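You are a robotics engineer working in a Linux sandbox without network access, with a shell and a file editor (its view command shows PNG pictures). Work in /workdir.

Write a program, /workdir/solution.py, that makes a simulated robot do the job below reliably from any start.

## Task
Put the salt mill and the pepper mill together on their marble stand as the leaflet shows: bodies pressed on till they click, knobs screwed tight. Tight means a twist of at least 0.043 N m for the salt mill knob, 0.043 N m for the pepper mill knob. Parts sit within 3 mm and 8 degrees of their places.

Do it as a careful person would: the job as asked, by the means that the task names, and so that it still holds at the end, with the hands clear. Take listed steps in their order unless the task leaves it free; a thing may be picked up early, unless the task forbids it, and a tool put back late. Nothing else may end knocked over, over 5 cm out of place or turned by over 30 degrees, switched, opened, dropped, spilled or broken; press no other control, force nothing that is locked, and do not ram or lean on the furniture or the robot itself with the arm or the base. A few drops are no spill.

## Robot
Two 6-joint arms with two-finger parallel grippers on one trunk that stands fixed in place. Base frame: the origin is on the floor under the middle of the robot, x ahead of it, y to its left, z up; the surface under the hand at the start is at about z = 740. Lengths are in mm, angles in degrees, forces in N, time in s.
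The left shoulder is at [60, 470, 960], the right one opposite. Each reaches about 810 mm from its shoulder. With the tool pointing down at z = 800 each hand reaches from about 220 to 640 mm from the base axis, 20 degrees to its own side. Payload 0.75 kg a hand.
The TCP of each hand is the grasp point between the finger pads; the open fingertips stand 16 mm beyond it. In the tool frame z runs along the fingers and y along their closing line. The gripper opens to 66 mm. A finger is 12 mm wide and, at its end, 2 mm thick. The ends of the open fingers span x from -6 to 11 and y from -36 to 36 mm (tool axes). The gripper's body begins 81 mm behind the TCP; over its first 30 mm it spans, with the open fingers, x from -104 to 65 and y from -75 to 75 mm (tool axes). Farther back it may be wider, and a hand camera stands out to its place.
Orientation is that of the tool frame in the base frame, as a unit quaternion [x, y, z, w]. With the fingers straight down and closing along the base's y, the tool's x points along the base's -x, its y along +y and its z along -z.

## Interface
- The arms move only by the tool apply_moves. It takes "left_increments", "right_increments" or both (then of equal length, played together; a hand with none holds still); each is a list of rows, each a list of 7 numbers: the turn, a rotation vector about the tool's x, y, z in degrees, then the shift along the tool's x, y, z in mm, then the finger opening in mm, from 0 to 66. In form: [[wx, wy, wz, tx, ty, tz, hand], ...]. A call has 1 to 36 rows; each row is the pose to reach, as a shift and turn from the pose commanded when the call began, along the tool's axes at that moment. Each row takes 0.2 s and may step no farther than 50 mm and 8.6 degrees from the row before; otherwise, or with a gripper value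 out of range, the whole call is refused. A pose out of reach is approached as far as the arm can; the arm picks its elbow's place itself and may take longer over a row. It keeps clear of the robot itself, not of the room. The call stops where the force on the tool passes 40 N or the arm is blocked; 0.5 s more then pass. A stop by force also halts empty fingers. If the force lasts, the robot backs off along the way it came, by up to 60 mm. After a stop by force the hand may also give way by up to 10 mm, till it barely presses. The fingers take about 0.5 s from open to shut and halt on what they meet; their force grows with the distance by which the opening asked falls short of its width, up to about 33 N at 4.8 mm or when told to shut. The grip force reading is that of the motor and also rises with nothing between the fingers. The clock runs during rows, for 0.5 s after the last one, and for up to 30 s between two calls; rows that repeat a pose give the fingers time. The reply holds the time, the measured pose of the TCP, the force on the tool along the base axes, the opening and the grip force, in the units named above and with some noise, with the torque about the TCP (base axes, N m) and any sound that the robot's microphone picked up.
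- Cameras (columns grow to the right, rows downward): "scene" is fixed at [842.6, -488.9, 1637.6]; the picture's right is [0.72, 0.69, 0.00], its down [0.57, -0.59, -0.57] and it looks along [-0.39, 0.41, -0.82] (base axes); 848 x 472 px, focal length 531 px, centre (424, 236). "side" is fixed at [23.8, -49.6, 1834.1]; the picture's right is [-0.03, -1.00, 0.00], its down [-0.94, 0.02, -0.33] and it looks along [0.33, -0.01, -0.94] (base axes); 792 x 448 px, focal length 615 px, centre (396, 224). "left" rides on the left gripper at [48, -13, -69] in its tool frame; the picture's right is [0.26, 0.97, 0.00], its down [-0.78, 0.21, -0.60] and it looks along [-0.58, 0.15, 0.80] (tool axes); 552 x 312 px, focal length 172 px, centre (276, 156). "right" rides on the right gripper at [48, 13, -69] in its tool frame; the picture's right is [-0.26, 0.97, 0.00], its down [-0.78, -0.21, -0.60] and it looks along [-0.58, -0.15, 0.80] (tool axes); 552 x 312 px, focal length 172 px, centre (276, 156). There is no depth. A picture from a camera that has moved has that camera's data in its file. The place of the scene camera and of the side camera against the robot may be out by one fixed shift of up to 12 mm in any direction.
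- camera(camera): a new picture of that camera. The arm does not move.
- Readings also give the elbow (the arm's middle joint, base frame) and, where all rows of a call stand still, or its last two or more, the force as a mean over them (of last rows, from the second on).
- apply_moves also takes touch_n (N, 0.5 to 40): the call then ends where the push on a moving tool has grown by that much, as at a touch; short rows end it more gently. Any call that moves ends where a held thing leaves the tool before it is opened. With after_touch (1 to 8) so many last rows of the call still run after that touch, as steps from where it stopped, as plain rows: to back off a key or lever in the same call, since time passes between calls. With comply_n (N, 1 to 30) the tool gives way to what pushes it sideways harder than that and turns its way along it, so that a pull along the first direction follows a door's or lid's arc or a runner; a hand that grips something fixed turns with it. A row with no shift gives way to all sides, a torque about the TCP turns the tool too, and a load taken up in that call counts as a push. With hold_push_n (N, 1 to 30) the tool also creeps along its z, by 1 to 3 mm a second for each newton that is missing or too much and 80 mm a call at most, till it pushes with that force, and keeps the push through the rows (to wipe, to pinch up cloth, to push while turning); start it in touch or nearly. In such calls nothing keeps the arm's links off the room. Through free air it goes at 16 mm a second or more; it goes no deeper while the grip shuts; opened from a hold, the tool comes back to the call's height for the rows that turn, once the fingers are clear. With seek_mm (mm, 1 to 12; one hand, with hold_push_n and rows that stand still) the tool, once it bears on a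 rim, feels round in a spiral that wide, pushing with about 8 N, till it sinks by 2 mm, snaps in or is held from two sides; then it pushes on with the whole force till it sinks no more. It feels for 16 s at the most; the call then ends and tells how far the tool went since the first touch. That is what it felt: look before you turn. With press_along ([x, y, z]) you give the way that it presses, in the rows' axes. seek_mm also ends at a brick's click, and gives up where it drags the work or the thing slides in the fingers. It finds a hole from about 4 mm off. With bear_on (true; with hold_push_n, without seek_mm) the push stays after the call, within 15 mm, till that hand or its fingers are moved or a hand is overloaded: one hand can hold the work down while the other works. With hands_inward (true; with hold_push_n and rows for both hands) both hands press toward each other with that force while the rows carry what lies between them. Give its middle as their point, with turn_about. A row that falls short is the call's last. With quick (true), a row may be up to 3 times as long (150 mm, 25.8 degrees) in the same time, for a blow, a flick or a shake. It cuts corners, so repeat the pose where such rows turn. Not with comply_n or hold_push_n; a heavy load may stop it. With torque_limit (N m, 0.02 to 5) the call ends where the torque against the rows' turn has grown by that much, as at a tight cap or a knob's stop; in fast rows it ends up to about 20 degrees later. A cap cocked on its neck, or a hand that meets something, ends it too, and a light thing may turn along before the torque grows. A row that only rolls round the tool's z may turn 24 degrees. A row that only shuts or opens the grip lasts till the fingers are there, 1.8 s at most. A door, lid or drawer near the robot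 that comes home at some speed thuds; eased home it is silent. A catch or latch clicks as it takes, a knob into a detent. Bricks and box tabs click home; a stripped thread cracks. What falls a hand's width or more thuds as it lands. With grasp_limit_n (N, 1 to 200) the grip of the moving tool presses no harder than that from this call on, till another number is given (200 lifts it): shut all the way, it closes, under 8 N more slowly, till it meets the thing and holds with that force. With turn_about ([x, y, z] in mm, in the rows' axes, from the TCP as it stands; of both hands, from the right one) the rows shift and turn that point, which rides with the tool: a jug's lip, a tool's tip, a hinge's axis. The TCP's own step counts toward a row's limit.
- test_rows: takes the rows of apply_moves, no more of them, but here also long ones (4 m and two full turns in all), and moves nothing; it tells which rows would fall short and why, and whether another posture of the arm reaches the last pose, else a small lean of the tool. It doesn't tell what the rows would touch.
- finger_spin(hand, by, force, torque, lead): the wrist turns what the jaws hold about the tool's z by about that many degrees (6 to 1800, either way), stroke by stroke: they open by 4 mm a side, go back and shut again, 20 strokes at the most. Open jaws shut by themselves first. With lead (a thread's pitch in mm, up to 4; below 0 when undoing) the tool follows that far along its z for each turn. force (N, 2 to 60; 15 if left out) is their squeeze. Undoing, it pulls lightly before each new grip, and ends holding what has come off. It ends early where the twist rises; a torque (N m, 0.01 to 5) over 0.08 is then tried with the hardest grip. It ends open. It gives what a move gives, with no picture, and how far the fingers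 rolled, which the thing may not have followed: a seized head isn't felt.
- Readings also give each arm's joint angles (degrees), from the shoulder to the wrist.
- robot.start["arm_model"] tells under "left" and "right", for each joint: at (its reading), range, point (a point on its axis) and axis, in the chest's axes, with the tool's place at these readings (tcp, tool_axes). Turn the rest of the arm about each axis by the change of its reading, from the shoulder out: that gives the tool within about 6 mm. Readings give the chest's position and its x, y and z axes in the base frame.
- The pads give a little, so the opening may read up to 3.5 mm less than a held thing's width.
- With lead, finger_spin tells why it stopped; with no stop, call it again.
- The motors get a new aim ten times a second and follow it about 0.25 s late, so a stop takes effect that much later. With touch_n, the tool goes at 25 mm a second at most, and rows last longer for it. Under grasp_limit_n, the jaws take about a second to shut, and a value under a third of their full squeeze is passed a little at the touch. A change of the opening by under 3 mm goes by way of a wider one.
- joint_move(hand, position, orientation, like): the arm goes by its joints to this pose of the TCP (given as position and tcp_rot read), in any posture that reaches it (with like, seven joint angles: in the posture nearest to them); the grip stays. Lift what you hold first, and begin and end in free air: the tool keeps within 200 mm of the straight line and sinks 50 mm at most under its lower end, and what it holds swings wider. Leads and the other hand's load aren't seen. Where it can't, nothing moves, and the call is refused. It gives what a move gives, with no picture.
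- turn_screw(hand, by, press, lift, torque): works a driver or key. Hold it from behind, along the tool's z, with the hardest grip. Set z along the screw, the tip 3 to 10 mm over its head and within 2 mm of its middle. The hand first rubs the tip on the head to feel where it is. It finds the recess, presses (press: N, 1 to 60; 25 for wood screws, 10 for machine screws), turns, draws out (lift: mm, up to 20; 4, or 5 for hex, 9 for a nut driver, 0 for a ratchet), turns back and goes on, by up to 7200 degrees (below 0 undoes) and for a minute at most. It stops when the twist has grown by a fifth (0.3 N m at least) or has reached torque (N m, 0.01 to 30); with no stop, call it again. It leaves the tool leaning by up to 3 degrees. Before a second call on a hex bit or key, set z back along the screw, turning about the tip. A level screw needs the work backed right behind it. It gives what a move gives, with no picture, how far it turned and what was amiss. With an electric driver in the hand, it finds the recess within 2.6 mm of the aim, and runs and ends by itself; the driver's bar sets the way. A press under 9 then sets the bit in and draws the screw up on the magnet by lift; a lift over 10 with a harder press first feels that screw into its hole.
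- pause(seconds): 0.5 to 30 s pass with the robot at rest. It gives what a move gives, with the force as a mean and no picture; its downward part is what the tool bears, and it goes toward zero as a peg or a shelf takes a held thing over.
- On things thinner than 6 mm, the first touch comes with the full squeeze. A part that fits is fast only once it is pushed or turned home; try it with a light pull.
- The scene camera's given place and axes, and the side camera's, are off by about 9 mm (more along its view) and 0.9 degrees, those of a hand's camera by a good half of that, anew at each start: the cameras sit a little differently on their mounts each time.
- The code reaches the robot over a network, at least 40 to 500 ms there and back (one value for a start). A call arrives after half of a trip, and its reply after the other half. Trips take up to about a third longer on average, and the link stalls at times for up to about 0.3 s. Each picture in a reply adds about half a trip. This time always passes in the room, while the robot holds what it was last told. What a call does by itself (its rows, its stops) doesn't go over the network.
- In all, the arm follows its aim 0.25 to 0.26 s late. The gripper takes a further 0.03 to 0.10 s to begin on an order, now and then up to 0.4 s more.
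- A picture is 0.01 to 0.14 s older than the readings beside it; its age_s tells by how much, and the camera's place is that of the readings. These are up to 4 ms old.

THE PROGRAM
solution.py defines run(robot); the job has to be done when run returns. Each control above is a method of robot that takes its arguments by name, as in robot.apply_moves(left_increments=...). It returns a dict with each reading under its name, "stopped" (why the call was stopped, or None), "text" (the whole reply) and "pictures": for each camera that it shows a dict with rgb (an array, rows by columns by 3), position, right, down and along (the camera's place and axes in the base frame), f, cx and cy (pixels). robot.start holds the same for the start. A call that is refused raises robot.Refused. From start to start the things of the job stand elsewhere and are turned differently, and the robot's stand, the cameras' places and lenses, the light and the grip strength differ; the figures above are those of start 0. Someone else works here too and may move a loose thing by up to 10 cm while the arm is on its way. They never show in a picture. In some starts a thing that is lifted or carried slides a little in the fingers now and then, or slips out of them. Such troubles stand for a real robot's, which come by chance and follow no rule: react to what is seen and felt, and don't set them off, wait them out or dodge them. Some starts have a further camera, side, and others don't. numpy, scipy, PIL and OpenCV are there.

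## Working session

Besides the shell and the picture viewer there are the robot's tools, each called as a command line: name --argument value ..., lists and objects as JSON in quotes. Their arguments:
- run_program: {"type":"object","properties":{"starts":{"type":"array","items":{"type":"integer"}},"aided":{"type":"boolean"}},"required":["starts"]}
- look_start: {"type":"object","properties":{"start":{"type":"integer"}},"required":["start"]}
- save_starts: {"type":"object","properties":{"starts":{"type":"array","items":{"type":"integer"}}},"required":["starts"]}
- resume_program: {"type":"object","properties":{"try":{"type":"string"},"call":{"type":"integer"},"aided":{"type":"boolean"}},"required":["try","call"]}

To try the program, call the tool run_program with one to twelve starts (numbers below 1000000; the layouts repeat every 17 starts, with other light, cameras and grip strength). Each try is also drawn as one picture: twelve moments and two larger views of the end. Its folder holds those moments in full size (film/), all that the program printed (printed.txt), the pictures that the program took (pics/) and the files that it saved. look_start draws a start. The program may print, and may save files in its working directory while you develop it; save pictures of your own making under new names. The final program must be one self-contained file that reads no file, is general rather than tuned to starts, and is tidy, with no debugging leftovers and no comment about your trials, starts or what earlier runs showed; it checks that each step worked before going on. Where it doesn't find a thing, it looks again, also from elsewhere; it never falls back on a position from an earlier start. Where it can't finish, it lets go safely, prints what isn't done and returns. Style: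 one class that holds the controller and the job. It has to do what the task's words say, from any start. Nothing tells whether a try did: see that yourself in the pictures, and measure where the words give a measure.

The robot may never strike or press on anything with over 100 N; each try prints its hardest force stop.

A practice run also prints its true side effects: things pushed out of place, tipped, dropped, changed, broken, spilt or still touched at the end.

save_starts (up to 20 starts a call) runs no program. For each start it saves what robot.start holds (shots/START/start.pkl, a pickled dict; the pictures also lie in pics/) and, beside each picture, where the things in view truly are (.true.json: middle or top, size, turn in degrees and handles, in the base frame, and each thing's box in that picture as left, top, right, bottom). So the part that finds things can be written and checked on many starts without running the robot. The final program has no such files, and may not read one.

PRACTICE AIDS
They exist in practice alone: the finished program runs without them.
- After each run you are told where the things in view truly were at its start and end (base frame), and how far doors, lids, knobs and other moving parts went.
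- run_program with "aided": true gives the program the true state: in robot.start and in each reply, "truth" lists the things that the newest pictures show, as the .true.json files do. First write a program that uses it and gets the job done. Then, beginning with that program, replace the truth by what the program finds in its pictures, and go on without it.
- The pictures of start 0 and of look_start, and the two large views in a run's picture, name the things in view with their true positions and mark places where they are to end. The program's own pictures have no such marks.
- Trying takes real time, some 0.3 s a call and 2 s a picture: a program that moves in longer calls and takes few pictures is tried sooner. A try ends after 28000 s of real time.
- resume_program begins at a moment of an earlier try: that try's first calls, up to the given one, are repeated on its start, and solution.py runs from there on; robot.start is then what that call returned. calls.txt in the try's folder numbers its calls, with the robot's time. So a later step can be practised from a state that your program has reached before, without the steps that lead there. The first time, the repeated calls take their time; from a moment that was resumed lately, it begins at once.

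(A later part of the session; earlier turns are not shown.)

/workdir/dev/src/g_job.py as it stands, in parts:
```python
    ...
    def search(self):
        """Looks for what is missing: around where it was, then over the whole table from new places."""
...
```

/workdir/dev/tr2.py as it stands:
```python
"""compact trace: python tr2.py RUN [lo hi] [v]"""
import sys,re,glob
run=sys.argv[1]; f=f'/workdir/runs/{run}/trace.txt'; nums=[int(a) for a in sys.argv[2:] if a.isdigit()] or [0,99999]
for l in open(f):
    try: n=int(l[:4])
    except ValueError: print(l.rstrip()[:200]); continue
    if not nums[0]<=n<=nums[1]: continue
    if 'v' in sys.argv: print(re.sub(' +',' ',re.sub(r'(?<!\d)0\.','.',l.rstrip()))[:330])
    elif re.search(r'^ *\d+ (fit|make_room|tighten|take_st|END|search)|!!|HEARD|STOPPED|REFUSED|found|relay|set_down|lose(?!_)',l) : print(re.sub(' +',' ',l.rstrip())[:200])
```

```bash
cd /workdir/dev; python - <<'E'
import re,glob,collections
for kind in ('foot','shaft','ring','spring','body','bush','top','knob'):
    out=[]
    for f in sorted(glob.glob('/workdir/runs/03[5-7]_*/trace.txt')):
        if 'start12' in f: continue
        cur=None; blocks=[]; n=0
        for l in open(f,errors='ignore'):
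            m=re.search(r' insert \w+ [SP](\w+)',l)
            if m: cur=m.group(1); n+=cur==kind
            if re.search(r' (inspect|fit|tighten) ',l): cur=None
            if cur==kind:
                st=re.findall(r'>(-?[\d.]+):(-?[\d.]+)\(([\d.]+),F(-?\d+)\)',l)
                blocks+=['%.0f'%float(h) for w,h,b,F in st if float(h)>float(w)+5.2]
        if n: out.append('%s(%d):%s'%(f[14:-10].replace('_start','_'),n,','.join(blocks)))
    print(kind,' '.join(out))
E
```

```text
foot 035_0(2): 035_1(2): 036_10(2):23 036_13(2): 036_2(2):9,5 036_8(2): 037_1(1): 037_10(2):26 037_11(2): 037_2(2): 037_3(2): 037_4(2): 037_5(2): 037_8(3):
shaft 035_0(2): 035_1(3):7 036_10(1): 036_13(2): 036_2(2): 036_8(2): 037_10(2): 037_11(2): 037_2(2): 037_3(2): 037_4(2): 037_5(1):10 037_8(1):
ring 035_0(2): 035_1(2): 036_10(1): 036_13(2): 036_2(2): 036_8(2): 037_10(2): 037_11(2): 037_2(2): 037_3(1): 037_4(2): 037_8(1):
spring 035_0(2): 035_1(2): 036_10(1):143 036_13(2):144 036_2(1): 036_8(2): 037_10(2): 037_11(2): 037_2(2): 037_4(2): 037_8(1):
body 035_0(2):22,21 035_1(2):21,20,89 036_10(1): 036_13(2): 036_2(1): 036_8(2): 037_10(2):20,20,20,20,21 037_11(2):21,21,22 037_2(2):21,21,22,22,22,22,22,22,22,21,23,21 037_4(2): 037_8(1):21
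bush 035_0(2): 035_1(2):177,112,111,115,112,111 036_10(1):148,149,153,163,162 036_13(2): 036_2(1): 036_8(2): 037_10(2):153,158,142,135,127,137 037_11(6):112 037_2(2): 037_4(2):146,122 037_8(1):
top 035_0(2):129,129 035_1(1):127 036_10(1):128 036_13(2):128 036_2(1):129 036_8(2):128,128 037_10(2):126,129 037_2(2):130 037_4(2): 037_8(1):129
knob 035_0(2): 035_1(1): 036_10(1): 036_13(2):156,156,156,156 036_2(1):174,159,156,160,161,157,157,158,158,157,157,157,157,156,157,157 036_8(2):157,157,157,157,157,157,156,156,160,161,162,156,161,156 037_10(2): 037_2(2):156 037_4(2): 037_8(1):
```

```bash
cd /workdir/dev; python tr2.py 037_start11 1982 2130 v | grep -v 'RECAP\|=>\|>1' | uniq -c -f 4 | cut -c1-170 | head -40; grep -c . ../runs/037_start11/printed.txt; cat ed.py notight.py build.py; cat t43.py
```

```text
      1 1982 lose Pbody
      1 1982 found Pbod.01/100 missing []
      1 1982 . plan l t-45 o52 c3.0
      1 1982 pick Sbush [t2750 r5616 c494]
      1 1992 . l:Sbus.50 l:Skno.41 l:Sbus.65 l:Sbus.38 w36.8
      1 1995 . l:Sbus.53
      1 1995 insert left Sbush [t2774 r5659 c494]
      1 1998 . NOVIEW
      1 2002 thread Sbush 157 shaft 1.20
      1 2011 lower Sbush shaft 120
      1 2014 thread Sbush 112 body 1.30
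      1 2020 press left Sbush
      1 2026 !! the salt body does not click
      1 2030 set_down left [t2814 r5754 c496]
      1 2030 !! the bush cannot be put down as it is held
      1 2030 set_down left [t2814 r5755 c496]
      1 2030 !! the bush cannot be put down as it is held
      1 2030 set_down left [t2814 r5755 c496]
      1 2030 !! the bush cannot be put down as it is held
      1 2030 set_down left [t2814 r5755 c496]
      1 2030 !! the bush cannot be put down as it is held
      1 2030 set_down left [t2814 r5755 c496]
      1 2030 !! the bush cannot be put down as it is held
      1 2030 set_down left [t2814 r5755 c496]
      1 2030 !! the bush cannot be put down as it is held
      1 2030 set_down left [t2814 r5755 c496]
      1 2030 !! the bush cannot be put down as it is held
      1 2030 set_down left [t2814 r5755 c496]
      1 2030 !! the bush cannot be put down as it is held
      1 2030 set_down left [t2814 r5755 c496]
      1 2030 !! the bush cannot be put down as it is held
      1 2030 set_down left [t2814 r5755 c496]
      1 2030 !! the bush cannot be put down as it is held
      1 2030 set_down left [t2814 r5755 c496]
      1 2041 . l:Sbus.41 l:Sbus.44 l:Pbus.31
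      2 2045 fit bush salt [t2836 r5794 c497]
      1 2045 . plan r t65 o52 c5.3
      1 2045 pick Sbush [t2836 r5794 c498]
      1 2059 . r:Sbus.38 r:Pbus.65 r:Sbus.32 r:Sbus.38 w37.0
      1 2062 . r:Sbus.47
36
def sub(f,a,b):
    p='/workdir/dev/src/'+[x for x in __import__('os').listdir('/workdir/dev/src') if x.startswith(f)][0]
    s=open(p).read(); assert s.count(a)==1,(f,s.count(a),a); open(p,'w').write(s.replace(a,b))
def put(f,name,text):
    """replace method `name` by text"""
    import re
    p='/workdir/dev/src/'+[x for x in __import__('os').listdir('/workdir/dev/src') if x.startswith(f)][0]
    s=open(p).read(); a=s.index('    def '+name+'('); m=re.search(r'\n(    def |    # ---|    @|\ndef )',s[a+5:]); b=a+5+m.start()+1 if m else len(s)
    open(p,'w').write(s[:a]+(text.strip('\n')+'\n\n' if text.strip() else '')+s[b:])
MillJob.tighten=lambda s,mill:None
import glob,sys
src=''.join(open(f).read()+('' if i<1 else '\n') for i,f in enumerate(sorted(glob.glob('/workdir/dev/src/*.py'))))
import re
src=re.sub(r'\n{3,}(?=    )','\n\n',src); src=re.sub(r'\n{4,}','\n\n\n',src).rstrip('\n')+'\n'
if 'clean' not in sys.argv:
    src="import os\nos.environ['OMP_NUM_THREADS']=os.environ['OPENBLAS_NUM_THREADS']='1'\n"+src+open('/workdir/dev/trace.py').read()+''.join(open('/workdir/dev/'+f).read() for f in sys.argv[1:] if f.endswith('.py'))
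compile(src,'solution.py','exec'); open('/workdir/solution.py','w').write(src); print(len(src.splitlines()),'lines')
from replay import *
import resource
for run in sys.argv[1:]:
    j,V=load_views(run,94); j.calibrate(V); t=time.time(); j.find_things(V); print(run,time.time()-t,j.missing(),resource.getrusage(0).ru_maxrss//1024); compare(j,truths(run))
```

```bash
cd /workdir/dev; ls; wc -l src/*; [ -d src_037 ] || cp -r src src_037; cat build.py; cat ed.py; cat trace.py
```

```text
__pycache__
ba.pkl
ba.py
base.py
build.py
cal.pkl
calls.py
crop.py
crops.py
crops2.py
data.py
e1.py
ed.py
em.py
ev.py
exp.py
fing.pkl
fing.py
fing2.pkl
fitlag.py
insp.py
jl.py
kid.py
kin.py
lay.py
mem.py
moved.py
notight.py
off.py
ov.py
pnp.py
prep.py
replay.py
shfit.py
sid.py
snap
snap.py
src
src_035
src_036
stop2.py
t10.py
t11.py
t12.py
t13.py
t14.py
t15.py
t16.py
t17.py
t18.py
t19.py
t20.py
t21.py
t22.py
t23.py
t24.py
t25.py
t26.py
t27.py
t28.py
t29.py
t3.py
t30.py
t31.py
t32.py
t33.py
t34.py
t35.py
t36.py
t37.py
t38.py
t39.py
t4.py
t40.py
t41.py
t42.py
t43.py
t5.py
t6.py
t7.py
t8.py
t9.py
t_fing.py
t_fing2.py
t_kin.py
tr.py
tr2.py
trace.py
view.py
vis0.py
where.py
whole.py
wrap.py
x1.py
x2.py
x3.py
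x4.py
x5.py
x6.py
x7.py
   201 src/a_geom.py
   454 src/b_shape.py
   137 src/c_core.py
   123 src/d_move.py
   450 src/e_see.py
   254 src/f_plan.py
   564 src/g_job.py
  2183 total
import glob,sys
src=''.join(open(f).read()+('' if i<1 else '\n') for i,f in enumerate(sorted(glob.glob('/workdir/dev/src/*.py'))))
import re
src=re.sub(r'\n{3,}(?=    )','\n\n',src); src=re.sub(r'\n{4,}','\n\n\n',src).rstrip('\n')+'\n'
if 'clean' not in sys.argv:
    src="import os\nos.environ['OMP_NUM_THREADS']=os.environ['OPENBLAS_NUM_THREADS']='1'\n"+src+open('/workdir/dev/trace.py').read()+''.join(open('/workdir/dev/'+f).read() for f in sys.argv[1:] if f.endswith('.py'))
compile(src,'solution.py','exec'); open('/workdir/solution.py','w').write(src); print(len(src.splitlines()),'lines')
def sub(f,a,b):
    p='/workdir/dev/src/'+[x for x in __import__('os').listdir('/workdir/dev/src') if x.startswith(f)][0]
    s=open(p).read(); assert s.count(a)==1,(f,s.count(a),a); open(p,'w').write(s.replace(a,b))
def put(f,name,text):
    """replace method `name` by text"""
    import re
    p='/workdir/dev/src/'+[x for x in __import__('os').listdir('/workdir/dev/src') if x.startswith(f)][0]
    s=open(p).read(); a=s.index('    def '+name+'('); m=re.search(r'\n(    def |    # ---|    @|\ndef )',s[a+5:]); b=a+5+m.start()+1 if m else len(s)
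    open(p,'w').write(s[:a]+(text.strip('\n')+'\n\n' if text.strip() else '')+s[b:])


# ======== development hooks ========
import pickle, time, traceback, os, sys
cv2.setNumThreads(1)
np.set_printoptions(precision=2, suppress=True, linewidth=200)
class Tap:
    def __init__(s, robot):
        s.r=robot; s.start=robot.start; s.Refused=robot.Refused; s.truth=robot.start.get('truth'); s.n=0; s.t=0; s.pics=0
        s.log=[('start',{},s.strip(robot.start))]
    def strip(s,r):
        d={k:v for k,v in r.items() if k not in('pictures','text')}
        d['pictures']={c:{k:v for k,v in p.items() if k!='rgb'} for c,p in r['pictures'].items()}
        return d
    def __getattr__(s,name):
        def f(**kw):
            try: r=getattr(s.r,name)(**kw)
            except s.Refused as e: say('REFUSED',name,str(e)[:150]); raise
            s.n+=1; s.t=r.get('time_s',s.t); s.log.append((name,kw,s.strip(r)))
            if 'truth' in r: s.truth=r['truth']
            if r.get('heard'): say('HEARD',r['heard'])
            if r.get('stopped'): say('STOPPED',r['stopped'])
            return r
        return f
LOG=open('trace.txt','w',buffering=1); DEPTH=[0]; TAP=[None]; TRACKS=[]; PEND=[]; T0=time.time()
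def flush():
    if PEND: LOG.write('%4d %s. %s\n'%(TAP[0].n,' '*DEPTH[0],' '.join(PEND))); PEND.clear()
def say(*a):
    flush(); LOG.write('%4d %s%s\n'%(TAP[0].n,' '*DEPTH[0],' '.join(('%.2f'%x if isinstance(x,float) else str(x)) for x in a)))
def nm(x):
    if isinstance(x,Record): return getattr(x,'side',None) or ((getattr(x,'mill',None) or '')[:1].upper()+x.kind if hasattr(x,'kind') else '')
    if isinstance(x,(str,int,float)): return x if not isinstance(x,float) else round(x,1)
    return ''
def hook(name,after=None,quiet=False):
    f=getattr(MillJob,name)
    def g(s,*a,**k):
        if not quiet: say(name,*[nm(x) for x in a if nm(x)!=''],'[t%.0f r%.0f c%.0f]'%(TAP[0].t,time.time()-T0,time.process_time()) if DEPTH[0]<2 else '')
        DEPTH[0]+=1
        try:
            r=f(s,*a,**k)
            if after: after(s,r,*a)
            return r
        except RuntimeError as e:
            if not getattr(e,'said',0): say('!!',str(e)); e.said=1
            raise
        finally: flush(); DEPTH[0]-=1
    setattr(MillJob,name,g)
def true_of(s,t):
    m=apply(s.frame(t),t.form.middle); c=[x for x in TAP[0].truth or [] if t.kind in x['name']]
    if not c: return ''
    n=min(c,key=lambda x:norm(np.array(x['centre'])-m))
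    return 'T%s/%d'%(str(np.array(n['centre']).astype(int)).replace('  ',' '),n['tilt']) if norm(np.array(n['centre'])-m)<60 else ''
def a_track(s,r,view,node,*a):
    if r is not None and node.kind not in('board','tool') and DEPTH[0]<9 and not getattr(s,'hush',0): PEND.append('%s%s%.2f'%(view.arm.side[0]+':',nm(node)[:4],r))
    if hasattr(node,'form'): TRACKS.append((getattr(view,'n',-1),view.arm.side,node.kind,s.relation(node,view.arm.camera)[0],r))
def _track(f):
    def g(s,view,node,*a,**k):
        r=f(s,view,node,*a,**k); a_track(s,r,view,node); return r
    return g
MillJob.track=_track(MillJob.track)
def _pic(f):
    def g(s,arm):
        v=f(s,arm); v.n=TAP[0].n; return v
    return g
MillJob.picture=_pic(MillJob.picture)
def _hush(f):
    def g(s,*a):
        s.hush=1
        try: r=f(s,*a)
        finally: s.hush=0
        if r: say('found',*['%s%.2f%s'%(nm(t)[:4],t.merit,'/%.0f'%lean(s.frame(t)) if lean(s.frame(t))>3 else '') for t in r],'missing',s.missing())
        return r
    return g
MillJob.find_things=_hush(MillJob.find_things); MillJob.calibrate=_hush(MillJob.calibrate)
def a_watch(s,r,arms,part,*a):
    g=getattr(s,'guide','stand')
    try: b,h=s.offset(part,g)
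    except RuntimeError: return
    PEND.append('=> %s h%.1f l%.1f %s %s'%(b,h,lean(s.frame(part)),true_of(s,part),true_of(s,s.thing(g,part.mill)) if g!='stand' else ''))
def _steer(f):
    def g(s,arm,part,guide,height,*a,**k):
        s.guide=guide; r=f(s,arm,part,guide,height,*a,**k); b,h=s.offset(part,guide)
        PEND.append('>%.1f:%.1f(%.1f,F%.0f)'%(height,h,norm(b),arm.force[2])); return r
    return g
MillJob.steer=_steer(MillJob.steer)
def a_plan(s,r,*a):
    if np.isfinite(r.cost): PEND.append('plan %s t%.0f o%.0f c%.1f'%(r.arm.side[0],np.degrees(np.arccos(-r.hold[2,2]))*(1 if r.hold[2,0]<=0 else -1),r.opening,r.cost))
    else: PEND.append('noplan')
for n in 'fell_into_place lower take_stock search identify close_looks fit make_room relay pick set_down insert thread twist_home press inspect tighten lose'.split(): hook(n)
hook('watch',a_watch,True); hook('plan_transfer',a_plan,True)
hook('pinch',lambda s,r,arm,*a:PEND.append('w%.1f'%arm.width),True)
hook('plan_view',lambda s,r,*a:PEND.append('view' if r is not None else 'NOVIEW'),True)
hook('plan_screwing',lambda s,r,*a:PEND.append('hold %s %s stroke %d c%.0f'%(r.still.kind,r.still.arm.side,7.5*(len(r.stroke)-1),r.cost)),True)
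hook('stroke',lambda s,r,plan,top,knob,g:PEND.append('TW %.2f turns %.1f gap %.1f'%(r,knob.turns,apply(invert(s.frame(top)),s.frame(knob)[:3,3])[2]-top.form.height)),True)
hook('get_bearings',lambda s,r,view,part:PEND.append('=> %s %s l%.0f %s'%(nm(part),apply(s.frame(part),part.form.middle).round(1),lean(s.frame(part)),true_of(s,part))),True)
import fcntl,random
def gate(name):
    f=getattr(MillJob,name)
    def g(s,*a):
        h=None
        while h is None and TAP[0] is not None:
            for i in range(GATES):
                c=open('/tmp/gate%d'%i,'w')
                try: fcntl.flock(c,fcntl.LOCK_EX|fcntl.LOCK_NB); h=c; break
                except OSError: c.close()
            else: time.sleep(3)
        try: return f(s,*a)
        finally:
            import gc,ctypes; gc.collect(); ctypes.CDLL('libc.so.6').malloc_trim(0)
            if h: h.close()
    setattr(MillJob,name,g)
GATES=5; gate('take_stock'); gate('search')
hook('recapture',lambda s,r,*a:PEND.append('RECAP%.2f'%r),True)
def run(robot):
    TAP[0]=robot=Tap(robot); job=MillJob(robot)
    try: job.run()
    except Exception: say(traceback.format_exc()); print(traceback.format_exc()[-600:])
    finally:
        import resource; say('END t%.0f r%.0f c%.0f m%d'%(robot.t,time.time()-T0,time.process_time(),resource.getrusage(0).ru_maxrss//1024))
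        pickle.dump(robot.log,open('log.pkl','wb')); pickle.dump(TRACKS,open('tracks.pkl','wb'))
```

```bash
cd /workdir/dev; cat src/a_geom.py src/c_core.py src/d_move.py
```

```text
"""Assembles a salt mill and a pepper mill on their marble stand.

Lengths are in mm, angles in degrees, poses are 4 x 4 matrices in the base frame.

The hand cameras find the parts by their outlines. One Kalman filter holds the errors of the arms,
of the cameras and of every thing, so that each picture calibrates the robot and places the parts.
"""
import functools
import itertools
import math
import re
from types import SimpleNamespace as Record

import cv2
import numpy as np
from scipy.optimize import LinearConstraint, milp
from scipy.spatial import cKDTree
from scipy.spatial.transform import Rotation

RAD = np.pi / 180
UP = np.array([0.0, 0.0, 1.0])


# ---------------------------------------------------------------- poses

def turn(vector):
    """Rotation matrix of a rotation vector."""
    return Rotation.from_rotvec(np.asarray(vector, float) * RAD).as_matrix()


def turn_of(matrix):
    """Rotation vector of a rotation matrix."""
    return Rotation.from_matrix(matrix).as_rotvec() / RAD


def about(axis, angle):
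    """Rotation matrices about the coordinate axis 0, 1 or 2."""
    angle = np.asarray(angle, float) * RAD
    i, j = (axis + 1) % 3, (axis + 2) % 3
    out = np.zeros(angle.shape + (3, 3))
    out[..., axis, axis] = 1
    out[..., i, i] = out[..., j, j] = np.cos(angle)
    out[..., j, i] = np.sin(angle)
    out[..., i, j] = -out[..., j, i]
    return out


def pose(place=(0, 0, 0), axes=np.eye(3)):
    place = np.asarray(place, float)
    out = np.zeros(np.broadcast_shapes(place.shape[:-1], axes.shape[:-2]) + (4, 4))
    out[..., :3, :3], out[..., :3, 3], out[..., 3, 3] = axes, place, 1
    return out


def invert(frame):
    axes = np.swapaxes(frame[..., :3, :3], -1, -2)
    return pose(-(axes @ frame[..., :3, 3:])[..., 0], axes)


def apply(frame, points):
    """Points given in a frame (or in each of several), in the parent's coordinates."""
    points = np.asarray(points)
    if points.ndim == 1:
        return frame[..., :3, :3] @ points + frame[..., :3, 3]
    return points @ np.swapaxes(frame[..., :3, :3], -1, -2) + frame[..., None, :3, 3]


def shifted(frame, shift):
    """A pose moved along the base axes."""
    return pose(shift) @ frame


def twist(step):
    """The pose of a small step: three shifts and three turns."""
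    return pose(step[..., :3], turn(step[..., 3:]))


def twist_of(frame):
    return np.r_[frame[:3, 3], turn_of(frame[:3, :3])]


def carry_over(frame):
    """Matrix that takes a small step of a parent to the step that a frame fixed in it makes."""
    back = frame[:3, :3].T
    out = np.zeros((6, 6))
    out[:3, :3] = out[3:, 3:] = back
    out[:3, 3:] = back @ np.cross(np.eye(3), frame[:3, 3]).T * RAD
    return out


def norm(vectors):
    return np.sqrt((np.asarray(vectors) ** 2).sum(-1))


def unit(vectors):
    return vectors / (norm(vectors)[..., None] + 1e-12)


def lean(frame):
    """Angle between the z of a pose and the vertical."""
    return np.arccos(np.clip(frame[..., 2, 2], -1, 1)) / RAD


def upright(frame):
    """The smallest rotation that stands the z of a pose upright."""
    return turn(unit(np.cross(frame[:3, 2] + [1e-9, 0, 0], UP)) * lean(frame))


def pointing(heading, tilt):
    """Tool axes with the fingers down, raised by the tilt towards the heading."""
    return about(2, heading) @ about(1, 180 - np.asarray(tilt, float))


def grid(*axes):
    """All combinations of some values, as one flat array for each."""
    return [a.ravel() for a in np.meshgrid(*axes, indexing="ij")]


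# ---------------------------------------------------------------- arms

SHOULDERS = {"left": np.array([60.0, 470.0, 960.0]), "right": np.array([60.0, -470.0, 960.0])}
UPPER_ARM, FOREARM, HAND = 305.94, 300.0, 199.6
# Joints: waist, shoulder, elbow, forearm roll, wrist pitch, hand roll.
JOINT_LOW = np.array([-175, -92.7, -9.3, -175, -105, -175])
JOINT_HIGH = np.array([175, 81.3, 166.7, 175, 126, 175])
JOINT_ZERO = np.array([0, 11.31, -11.31, 0, 0, 0])
JOINT_SIGN = {"left": np.array([-1, 1, 1, -1, 1, -1]), "right": np.ones(6)}


def chain(side, joints):
    """Tool pose, the places of elbow and wrist, and the joints' axes."""
    waist, shoulder, elbow, roll, pitch, spin = np.moveaxis(joints, -1, 0)
    base = about(2, waist)
    fore = base @ about(1, shoulder + elbow - 90) @ about(0, roll)
    axes = fore @ about(1, pitch) @ about(0, spin) @ about(1, 90)
    middle = SHOULDERS[side] + UPPER_ARM * (base @ about(1, shoulder))[..., 2]
    wrist = middle + FOREARM * fore[..., 0]
    hinges = [base[..., 2], base[..., 1], base[..., 1], fore[..., 0], fore[..., 1], axes[..., 2]]
    return Record(tool=pose(wrist + HAND * axes[..., 2], axes), elbow=middle, wrist=wrist,
                  hinges=np.stack(hinges, -2))


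def jacobian(side, joints, point):
    """How a point on the tool shifts and the tool turns, in base axes, for a degree of each joint."""
    arm = chain(side, joints)
    pivots = np.array([SHOULDERS[side]] * 2 + [arm.elbow] + [arm.wrist] * 3)
    return np.vstack([np.cross(arm.hinges, point - pivots).T * RAD, arm.hinges.T])


def solve(side, tool, bend):
    """Joint angles for tool poses, with the wrist bent down (1) or up (-1), and the arm's stretch."""
    axes = tool[..., :3, :3]
    wrist = tool[..., :3, 3] - HAND * axes[..., 2] - SHOULDERS[side]
    out, height, stretch = norm(wrist[..., :2]), wrist[..., 2], norm(wrist)
    waist = np.arctan2(wrist[..., 1], wrist[..., 0]) / RAD
    cosine = (UPPER_ARM ** 2 + stretch ** 2 - FOREARM ** 2) / (2 * UPPER_ARM * stretch)
    shoulder = np.arctan2(out, height) - np.arccos(np.clip(cosine, -1, 1))
    slope = np.arctan2(UPPER_ARM * np.cos(shoulder) - height, out - UPPER_ARM * np.sin(shoulder))
    m = about(1, -slope / RAD) @ about(2, -waist) @ axes @ about(1, -90)
    angles = [waist * RAD, shoulder, slope - shoulder + np.pi / 2,
              np.arctan2(bend * m[..., 1, 0], -bend * m[..., 2, 0]),
              bend * np.arccos(np.clip(m[..., 0, 0], -1, 1)),
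              np.arctan2(bend * m[..., 0, 1], bend * m[..., 0, 2])]
    return np.stack(angles, -1) / RAD, stretch


def joint_lag(side, joints):
    """Reading less command of each joint, when it has risen and when it has fallen."""
    arm = chain(side, joints)
    out = about(2, joints[0])[:, 0]
    upper, fore, hand = np.sin(joints[1] * RAD), arm.hinges[3] @ out, arm.hinges[5] @ out
    shoulder, elbow = 0.35 * upper + 0.35 * fore + 0.1 * hand, 0.8 * fore + 0.2 * hand
    pitch, roll = 0.3 * np.cross(arm.hinges[5], -UP) @ arm.hinges[4:2:-1].T
    return np.array([[-0.1, 0.7 * shoulder - 0.14, 0.2 * elbow - 0.08, roll - 0.12, pitch - 0.07, -0.1],
                     [0.1, 3.4 * shoulder - 0.2, 0.8 * elbow, roll + 0.12, pitch + 0.07, 0.1]])


def strain(joints, stretch):
    """How awkward a posture is; infinite if the arm cannot work in it."""
    room, pitch = np.minimum(joints - JOINT_LOW, JOINT_HIGH - joints).min(-1), joints[..., 4]
    cost = (np.maximum(stretch - 540, 0) / 40) ** 3 + (np.maximum(35 - np.abs(pitch), 0) / 12) ** 2
    cost += (np.maximum(18 - room, 0) / 10) ** 2 + 0.7 * (pitch < 0) + (joints[..., 3] / 110) ** 2
    return np.where((room > 3) & (stretch < 601) & (np.abs(pitch) > 12), cost, np.inf)


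IS_SHOULDER = np.arange(6) == 1
LANDING_SPREAD = np.array([0.06, 0.11, 0.25, 0.25, 0.25, 0.25])
LAG_SPREAD = np.array([0.04, 0.25, 0.2, 0.1, 0.15, 0.1])
PLAY_LIMIT = np.array([0.4, 1.2, 0.8, 0.6, 0.6, 0.6])
JOINT_SPREAD = np.array([1.3, 0.7, 0.8, 2.3, 1.6, 2.3])
BASE_SPREAD = np.array([1.5, 1.5, 1.5, 0.35, 0.35, 0.1])
FLEX_SPREAD = np.array([0.9, 0.9, 0.9, 0.2, 0.2, 0.2])
READING_SPREAD = np.array([0.15, 0.15, 0.15, 0.05, 0.05, 0.05])
FLEX_RANGE = np.array([60, 40, 40, 90, 90, 120])
MOUNT_SPREAD = np.array([3.2, 3.2, 7.5, 0.45, 0.45, 0.45])


def camera_pose(picture):
    axes = np.array([picture["right"], picture["down"], picture["along"]]).T
    return pose(picture["position"], Rotation.from_matrix(axes).as_matrix())


class MillJob:
    """Controller and job."""

    def __init__(self, robot):
        self.robot = robot
        self.nodes, self.things, self.lost, self.misses, self.given_up, self.sounds = [], [], [], [], [], []
        self.floor = ABOVE_ALL
        self.cov = np.zeros((0, 0))
        self.random = np.random.default_rng(0)
        self.arms = [self.new_arm(side, robot.start) for side in SHOULDERS]
        self.read(robot.start)

    # ------------------------------------------------------------ the filter

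    def new_node(self, kind, parent, local, spread, **more):
        """Adds a frame whose place in its parent is known as well as the spread says."""
        size = len(self.cov)
        self.cov = np.pad(self.cov, (0, 6))
        self.cov[size:, size:] = np.diag(np.square(spread))
        node = Record(kind=kind, parent=parent, local=local, at=slice(size, size + 6), **more)
        self.nodes.append(node)
        return node

    def new_arm(self, side, reply):
        base = self.new_node("base", None, np.eye(4), np.zeros(6))
        self.doubt(base, BASE_SPREAD, pose(SHOULDERS[side]))
        arm = self.new_node("arm", base, None, JOINT_SPREAD, side=side, offsets=np.zeros(6), held=None,
                            play=np.zeros((2, 6)), lag_doubt=np.zeros((2, 6)), way=np.zeros(6), way_out=[],
                            span=66, opening=66.0)
        read = self.read_pose(side, reply)
        arm.joints = solve(side, read, np.sign(reply[side + "_joint angles"][5]))[0]
        arm.aim = arm.joints.copy()
        arm.tool = self.new_node("tool", arm, np.eye(4), FLEX_SPREAD)
        arm.camera = self.new_node("camera", arm.tool, invert(read) @ camera_pose(reply["pictures"][side]), MOUNT_SPREAD)
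        return arm

    def frame(self, node):
        """The best guess of a node's true pose."""
        return np.eye(4) if node is None else self.frame(node.parent) @ node.local

    def slope(self, node):
        """How a node's pose, in its own axes, depends on the filter's state."""
        if node is None:
            return np.zeros((6, len(self.cov)))
        out = carry_over(node.local) @ self.slope(node.parent)
        if node.kind == "arm":
            rates = jacobian(node.side, node.joints + node.offsets, node.local[:3, 3])
            out[:, node.at] = np.kron(np.eye(2), node.local[:3, :3].T) @ rates
        else:
            out[:, node.at] += np.eye(6)
        return out

    def relation(self, node, other):
        """A node's pose as seen from another, and how it depends on the state."""
        local = invert(self.frame(other)) @ self.frame(node)
        return local, self.slope(node) - carry_over(local) @ self.slope(other)

    def absorb(self, slope, information, pull):
        """Takes in a measurement, given in information form."""
        spread = self.cov @ slope.T
        gain = spread @ np.linalg.inv(np.eye(len(slope)) + information @ slope @ spread)
        step = gain @ pull
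        self.cov -= gain @ information @ spread.T
        self.cov = (self.cov + self.cov.T) / 2
        for node in self.nodes:
            if node.kind == "arm":
                node.offsets = node.offsets + step[node.at]
                node.local = chain(node.side, node.joints + node.offsets).tool
            else:
                node.local = node.local @ twist(step[node.at])

    def attach(self, node, parent):
        """From now on the node moves with another parent."""
        node.local, slope = self.relation(node, parent)
        node.parent = parent
        self.cov[node.at] = slope @ self.cov
        self.cov[:, node.at] = self.cov @ slope.T

    def reset(self, node, parent, local, spread):
        """Forgets what was known of a node and puts it somewhere."""
        node.parent, node.local = parent, local
        self.cov[node.at] = self.cov[:, node.at] = 0
        self.doubt(node, spread)

    def turn_round(self, part):
        """Takes the other end of a part for its top."""
        flip = pose(UP * part.form.height, about(0, 180))
        part.local = part.local @ flip
        self.cov[part.at] = carry_over(flip) @ self.cov[part.at]
        self.cov[:, part.at] = self.cov[:, part.at] @ carry_over(flip).T

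    def doubt(self, node, spread, pivot=np.eye(4)):
        """A node may have moved by this much, along and about the axes of a pivot given in its own frame."""
        spans = carry_over(invert(pivot)) * spread
        self.cov[node.at, node.at] += spans @ spans.T

    def jostle(self, mill, spread):
        """What stands of a mill may have shifted sideways as a whole."""
        spans = np.zeros((len(self.cov), 2))
        for part in self.things:
            if part.fitted and part.mill == mill:
                spans[part.at][:3] = spread * part.local[:2, :3].T
        self.cov += spans @ spans.T

    def take_in(self, node, other, point, place, spread):
        """Takes in that a point on a node's axis lies at a place in another's frame, as nearly as the spread says."""
        local, slope = self.relation(node, other)
        rows = local[:3, :3] @ carry_over(pose(UP * point))[:3] @ slope
        information = np.diag(1 / np.square(spread))
        self.absorb(rows, information, information @ (place - apply(local, UP * point)))

    # ------------------------------------------------------------ readings

    @staticmethod
    def read_pose(side, reply):
        return pose(reply[side + "_position"], Rotation.from_quat(reply[side + "_tcp_rot"]).as_matrix())

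    def read(self, reply):
        for arm in self.arms:
            side = arm.side
            bend = np.copysign(1, reply[side + "_joint angles"][5])
            self.read_joints(arm, solve(side, self.read_pose(side, reply), bend)[0])
            arm.width = reply[side + "_grip_width"]
            arm.force = np.array(reply[side + "_wrist_force"])
            arm.moment = np.array(reply[side + "_moment"])
        return reply

    def read_joints(self, arm, joints):
        """Takes a new reading; what the arm's flex was known to be fades as the posture changes."""
        keep = np.exp(-norm((joints - arm.joints) / FLEX_RANGE))
        arm.joints, arm.local = joints, chain(arm.side, joints + arm.offsets).tool
        arm.tool.local = twist(keep * twist_of(arm.tool.local))
        self.cov[arm.tool.at] *= keep
        self.cov[:, arm.tool.at] *= keep
        self.doubt(arm.tool, FLEX_SPREAD * np.sqrt(1 - keep ** 2))


    # ------------------------------------------------------------ moving

    def joints_for(self, arm, tools, bend=None):
        """The joint readings at which the tool truly has these poses, and how awkward each posture is."""
        bend = np.sign(arm.joints[4] + arm.offsets[4]) if bend is None else bend
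        joints, stretch = solve(arm.side, invert(arm.parent.local) @ tools @ invert(arm.tool.local), bend)
        return joints - arm.offsets, strain(joints - arm.offsets, stretch)

    def aims_for(self, arm, path):
        """The commands that make the joints follow a path, in spite of their sag and friction."""
        aims, aim, last = [], arm.aim, arm.joints
        for joints in path:
            rising, falling = joint_lag(arm.side, joints) + arm.play
            moves = np.abs(joints - last) > 0.01
            aim = np.where(moves, joints - np.where(joints > last, rising, falling), aim)
            arm.way = np.where(moves, np.sign(joints - last), arm.way)
            last = np.where(moves, joints, last)
            aims.append(aim)
        return aims

    def learn_lag(self, arm, before, asked):
        """Corrects the joints' expected lag after a free move; the shoulder's only for the way that it was sent."""
        ways = arm.way * np.array([[1], [-1]]) > 0
        error = (ways * (arm.joints - arm.aim - joint_lag(arm.side, arm.joints) - arm.play)).sum(0)
        counts = ~IS_SHOULDER | ways & (np.abs(asked - before) > 0.04)
        arm.lag_doubt += (LAG_SPREAD ** 2 - arm.lag_doubt) * min(0.04 + norm(asked - before) / 60, 1)
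        doubt = np.maximum(arm.lag_doubt, 0.3 * (error ** 2 - 3 * LANDING_SPREAD ** 2))
        gain = counts * doubt / (doubt + LANDING_SPREAD ** 2)
        arm.play = np.clip(arm.play + gain * error, -PLAY_LIMIT, PLAY_LIMIT)
        arm.lag_doubt *= 1 - gain

    def call(self, arm, name, **arguments):
        """Moves an arm and notes what is heard; fails if the arm is stopped or loses what it holds."""
        reply = self.read(getattr(self.robot, name)(**arguments))
        self.sounds += re.findall("snap|pop", str(reply.get("heard")))
        if reply["stopped"]:
            arm.aim = arm.joints.copy()
        for hand in self.arms:
            if hand.held and hand.width < 0.8 * PARTS[hand.held.kind].width - 1.5:
                part, hand.held = hand.held, None
                self.lose(part)
                raise RuntimeError(f"the {part.kind} slipped out of the fingers")
        if reply["stopped"]:
            raise RuntimeError(reply["stopped"])

    def command(self, arm, aims, pace=20.0, **options):
        """Sends joint commands as rows that step no farther than the pace."""
        steps, last = [], arm.aim
        for aim in aims:
            ends = chain(arm.side, np.array([last, aim])).tool
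            way = twist_of(invert(ends[0]) @ ends[1])
            count = int(max(norm(way[:3]) / pace, norm(way[3:]) / 8.2, np.abs(aim - last).max() / 12)) + 1
            steps += [last + (aim - last) * (i + 1) / count for i in range(count)]
            last = aim
        for first in range(0, len(steps), 36):
            some = np.array(steps[first:first + 36])
            ways = invert(chain(arm.side, arm.aim).tool) @ chain(arm.side, some).tool
            rows = np.c_[turn_of(ways[:, :3, :3]), ways[:, :3, 3], np.full(len(some), arm.opening)]
            arm.aim = some[-1]
            self.call(arm, "apply_moves", **{arm.side + "_increments": rows.tolist()}, **options)

    def glide(self, arm, *goals, pace=20.0, free=True):
        """Takes the tool through some poses in straight lines."""
        frames, last = [], self.frame(arm.tool)
        for goal in goals:
            way, angle = goal[:3, 3] - last[:3, 3], turn_of(goal[:3, :3] @ last[:3, :3].T)
            count = int(max(norm(way) / (0.9 * pace), norm(angle) / 7.6)) + 1
            shares = np.arange(1, count + 1)[:, None] / count
            frames += list(pose(last[:3, 3] + shares * way, turn(shares * angle) @ last[:3, :3]))
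            last = goal
        path = np.r_[[arm.joints], self.joints_for(arm, np.array(frames))[0]]
        if np.abs(np.diff(path, axis=0)).max() > 45:
            raise RuntimeError("the wrist cannot follow a straight line here")
        self.command(arm, self.aims_for(arm, path[1:]), pace)
        if free:
            self.learn_lag(arm, path[max(len(path) - 4, 0)], path[-1])

    def nudge(self, arm, frame, goal, scales, free=True):
        """Brings a frame that rides with the tool to a near goal. The shoulder turns back only if it has to.

        The scales are the errors that count alike: sideways, in height, in lean and in spin.
        """
        weights = 1 / np.repeat(scales, [2, 1, 2, 1])
        wanted = weights * np.r_[goal[:3, 3] - frame[:3, 3], turn_of(goal[:3, :3] @ frame[:3, :3].T)]
        rates = weights[:, None] * jacobian(arm.side, arm.joints + arm.offsets, frame[:3, 3])
        full, spared = (np.linalg.solve(used.T @ used + 0.03 * np.eye(6), wanted @ used)
                        for used in (rates, rates * ~IS_SHOULDER))
        step = spared if full[1] * arm.way[1] < 0 and norm(rates @ (full - spared)) < 1.2 else full
        before = arm.joints
        self.command(arm, self.aims_for(arm, [before + step]), 8.0)
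        if free:
            self.learn_lag(arm, before, before + step)

    def swing(self, arm, joints, splits=2):
        """Goes through free air to another posture, each joint turning evenly."""
        before, rest = arm.joints, arm.aim
        arm.aim = self.aims_for(arm, [joints])[0]
        tool = chain(arm.side, arm.aim).tool
        like = np.insert((arm.aim - JOINT_ZERO) * JOINT_SIGN[arm.side], 2, 0.0)
        try:
            self.call(arm, "joint_move", hand=arm.side, position=tool[:3, 3].tolist(), like=like.tolist(),
                      orientation=Rotation.from_matrix(tool[:3, :3]).as_quat().tolist())
            self.learn_lag(arm, before, joints)
        except self.robot.Refused as refusal:
            arm.aim = rest
            if not splits:
                raise RuntimeError(str(refusal)) from None
            halfway = before + np.outer([0.5, 0.35, 0.65], joints - before)
            self.swing(arm, halfway[np.minimum(np.abs(halfway[:, 4]), 15).argmax()], splits - 1)
            self.swing(arm, joints, splits - 1)

    def relax(self, arm):
        """Takes the push off an arm without moving it."""
        arm.way = np.zeros(6)
        self.command(arm, [arm.joints - (joint_lag(arm.side, arm.joints) + arm.play).mean(0)])

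    def grip(self, arm, opening, force=None):
        """Sets the fingers, with the arm at rest."""
        if opening != arm.opening:
            arm.opening = float(opening)
            self.command(arm, [arm.aim], **({"grasp_limit_n": force} if force else {}))
```

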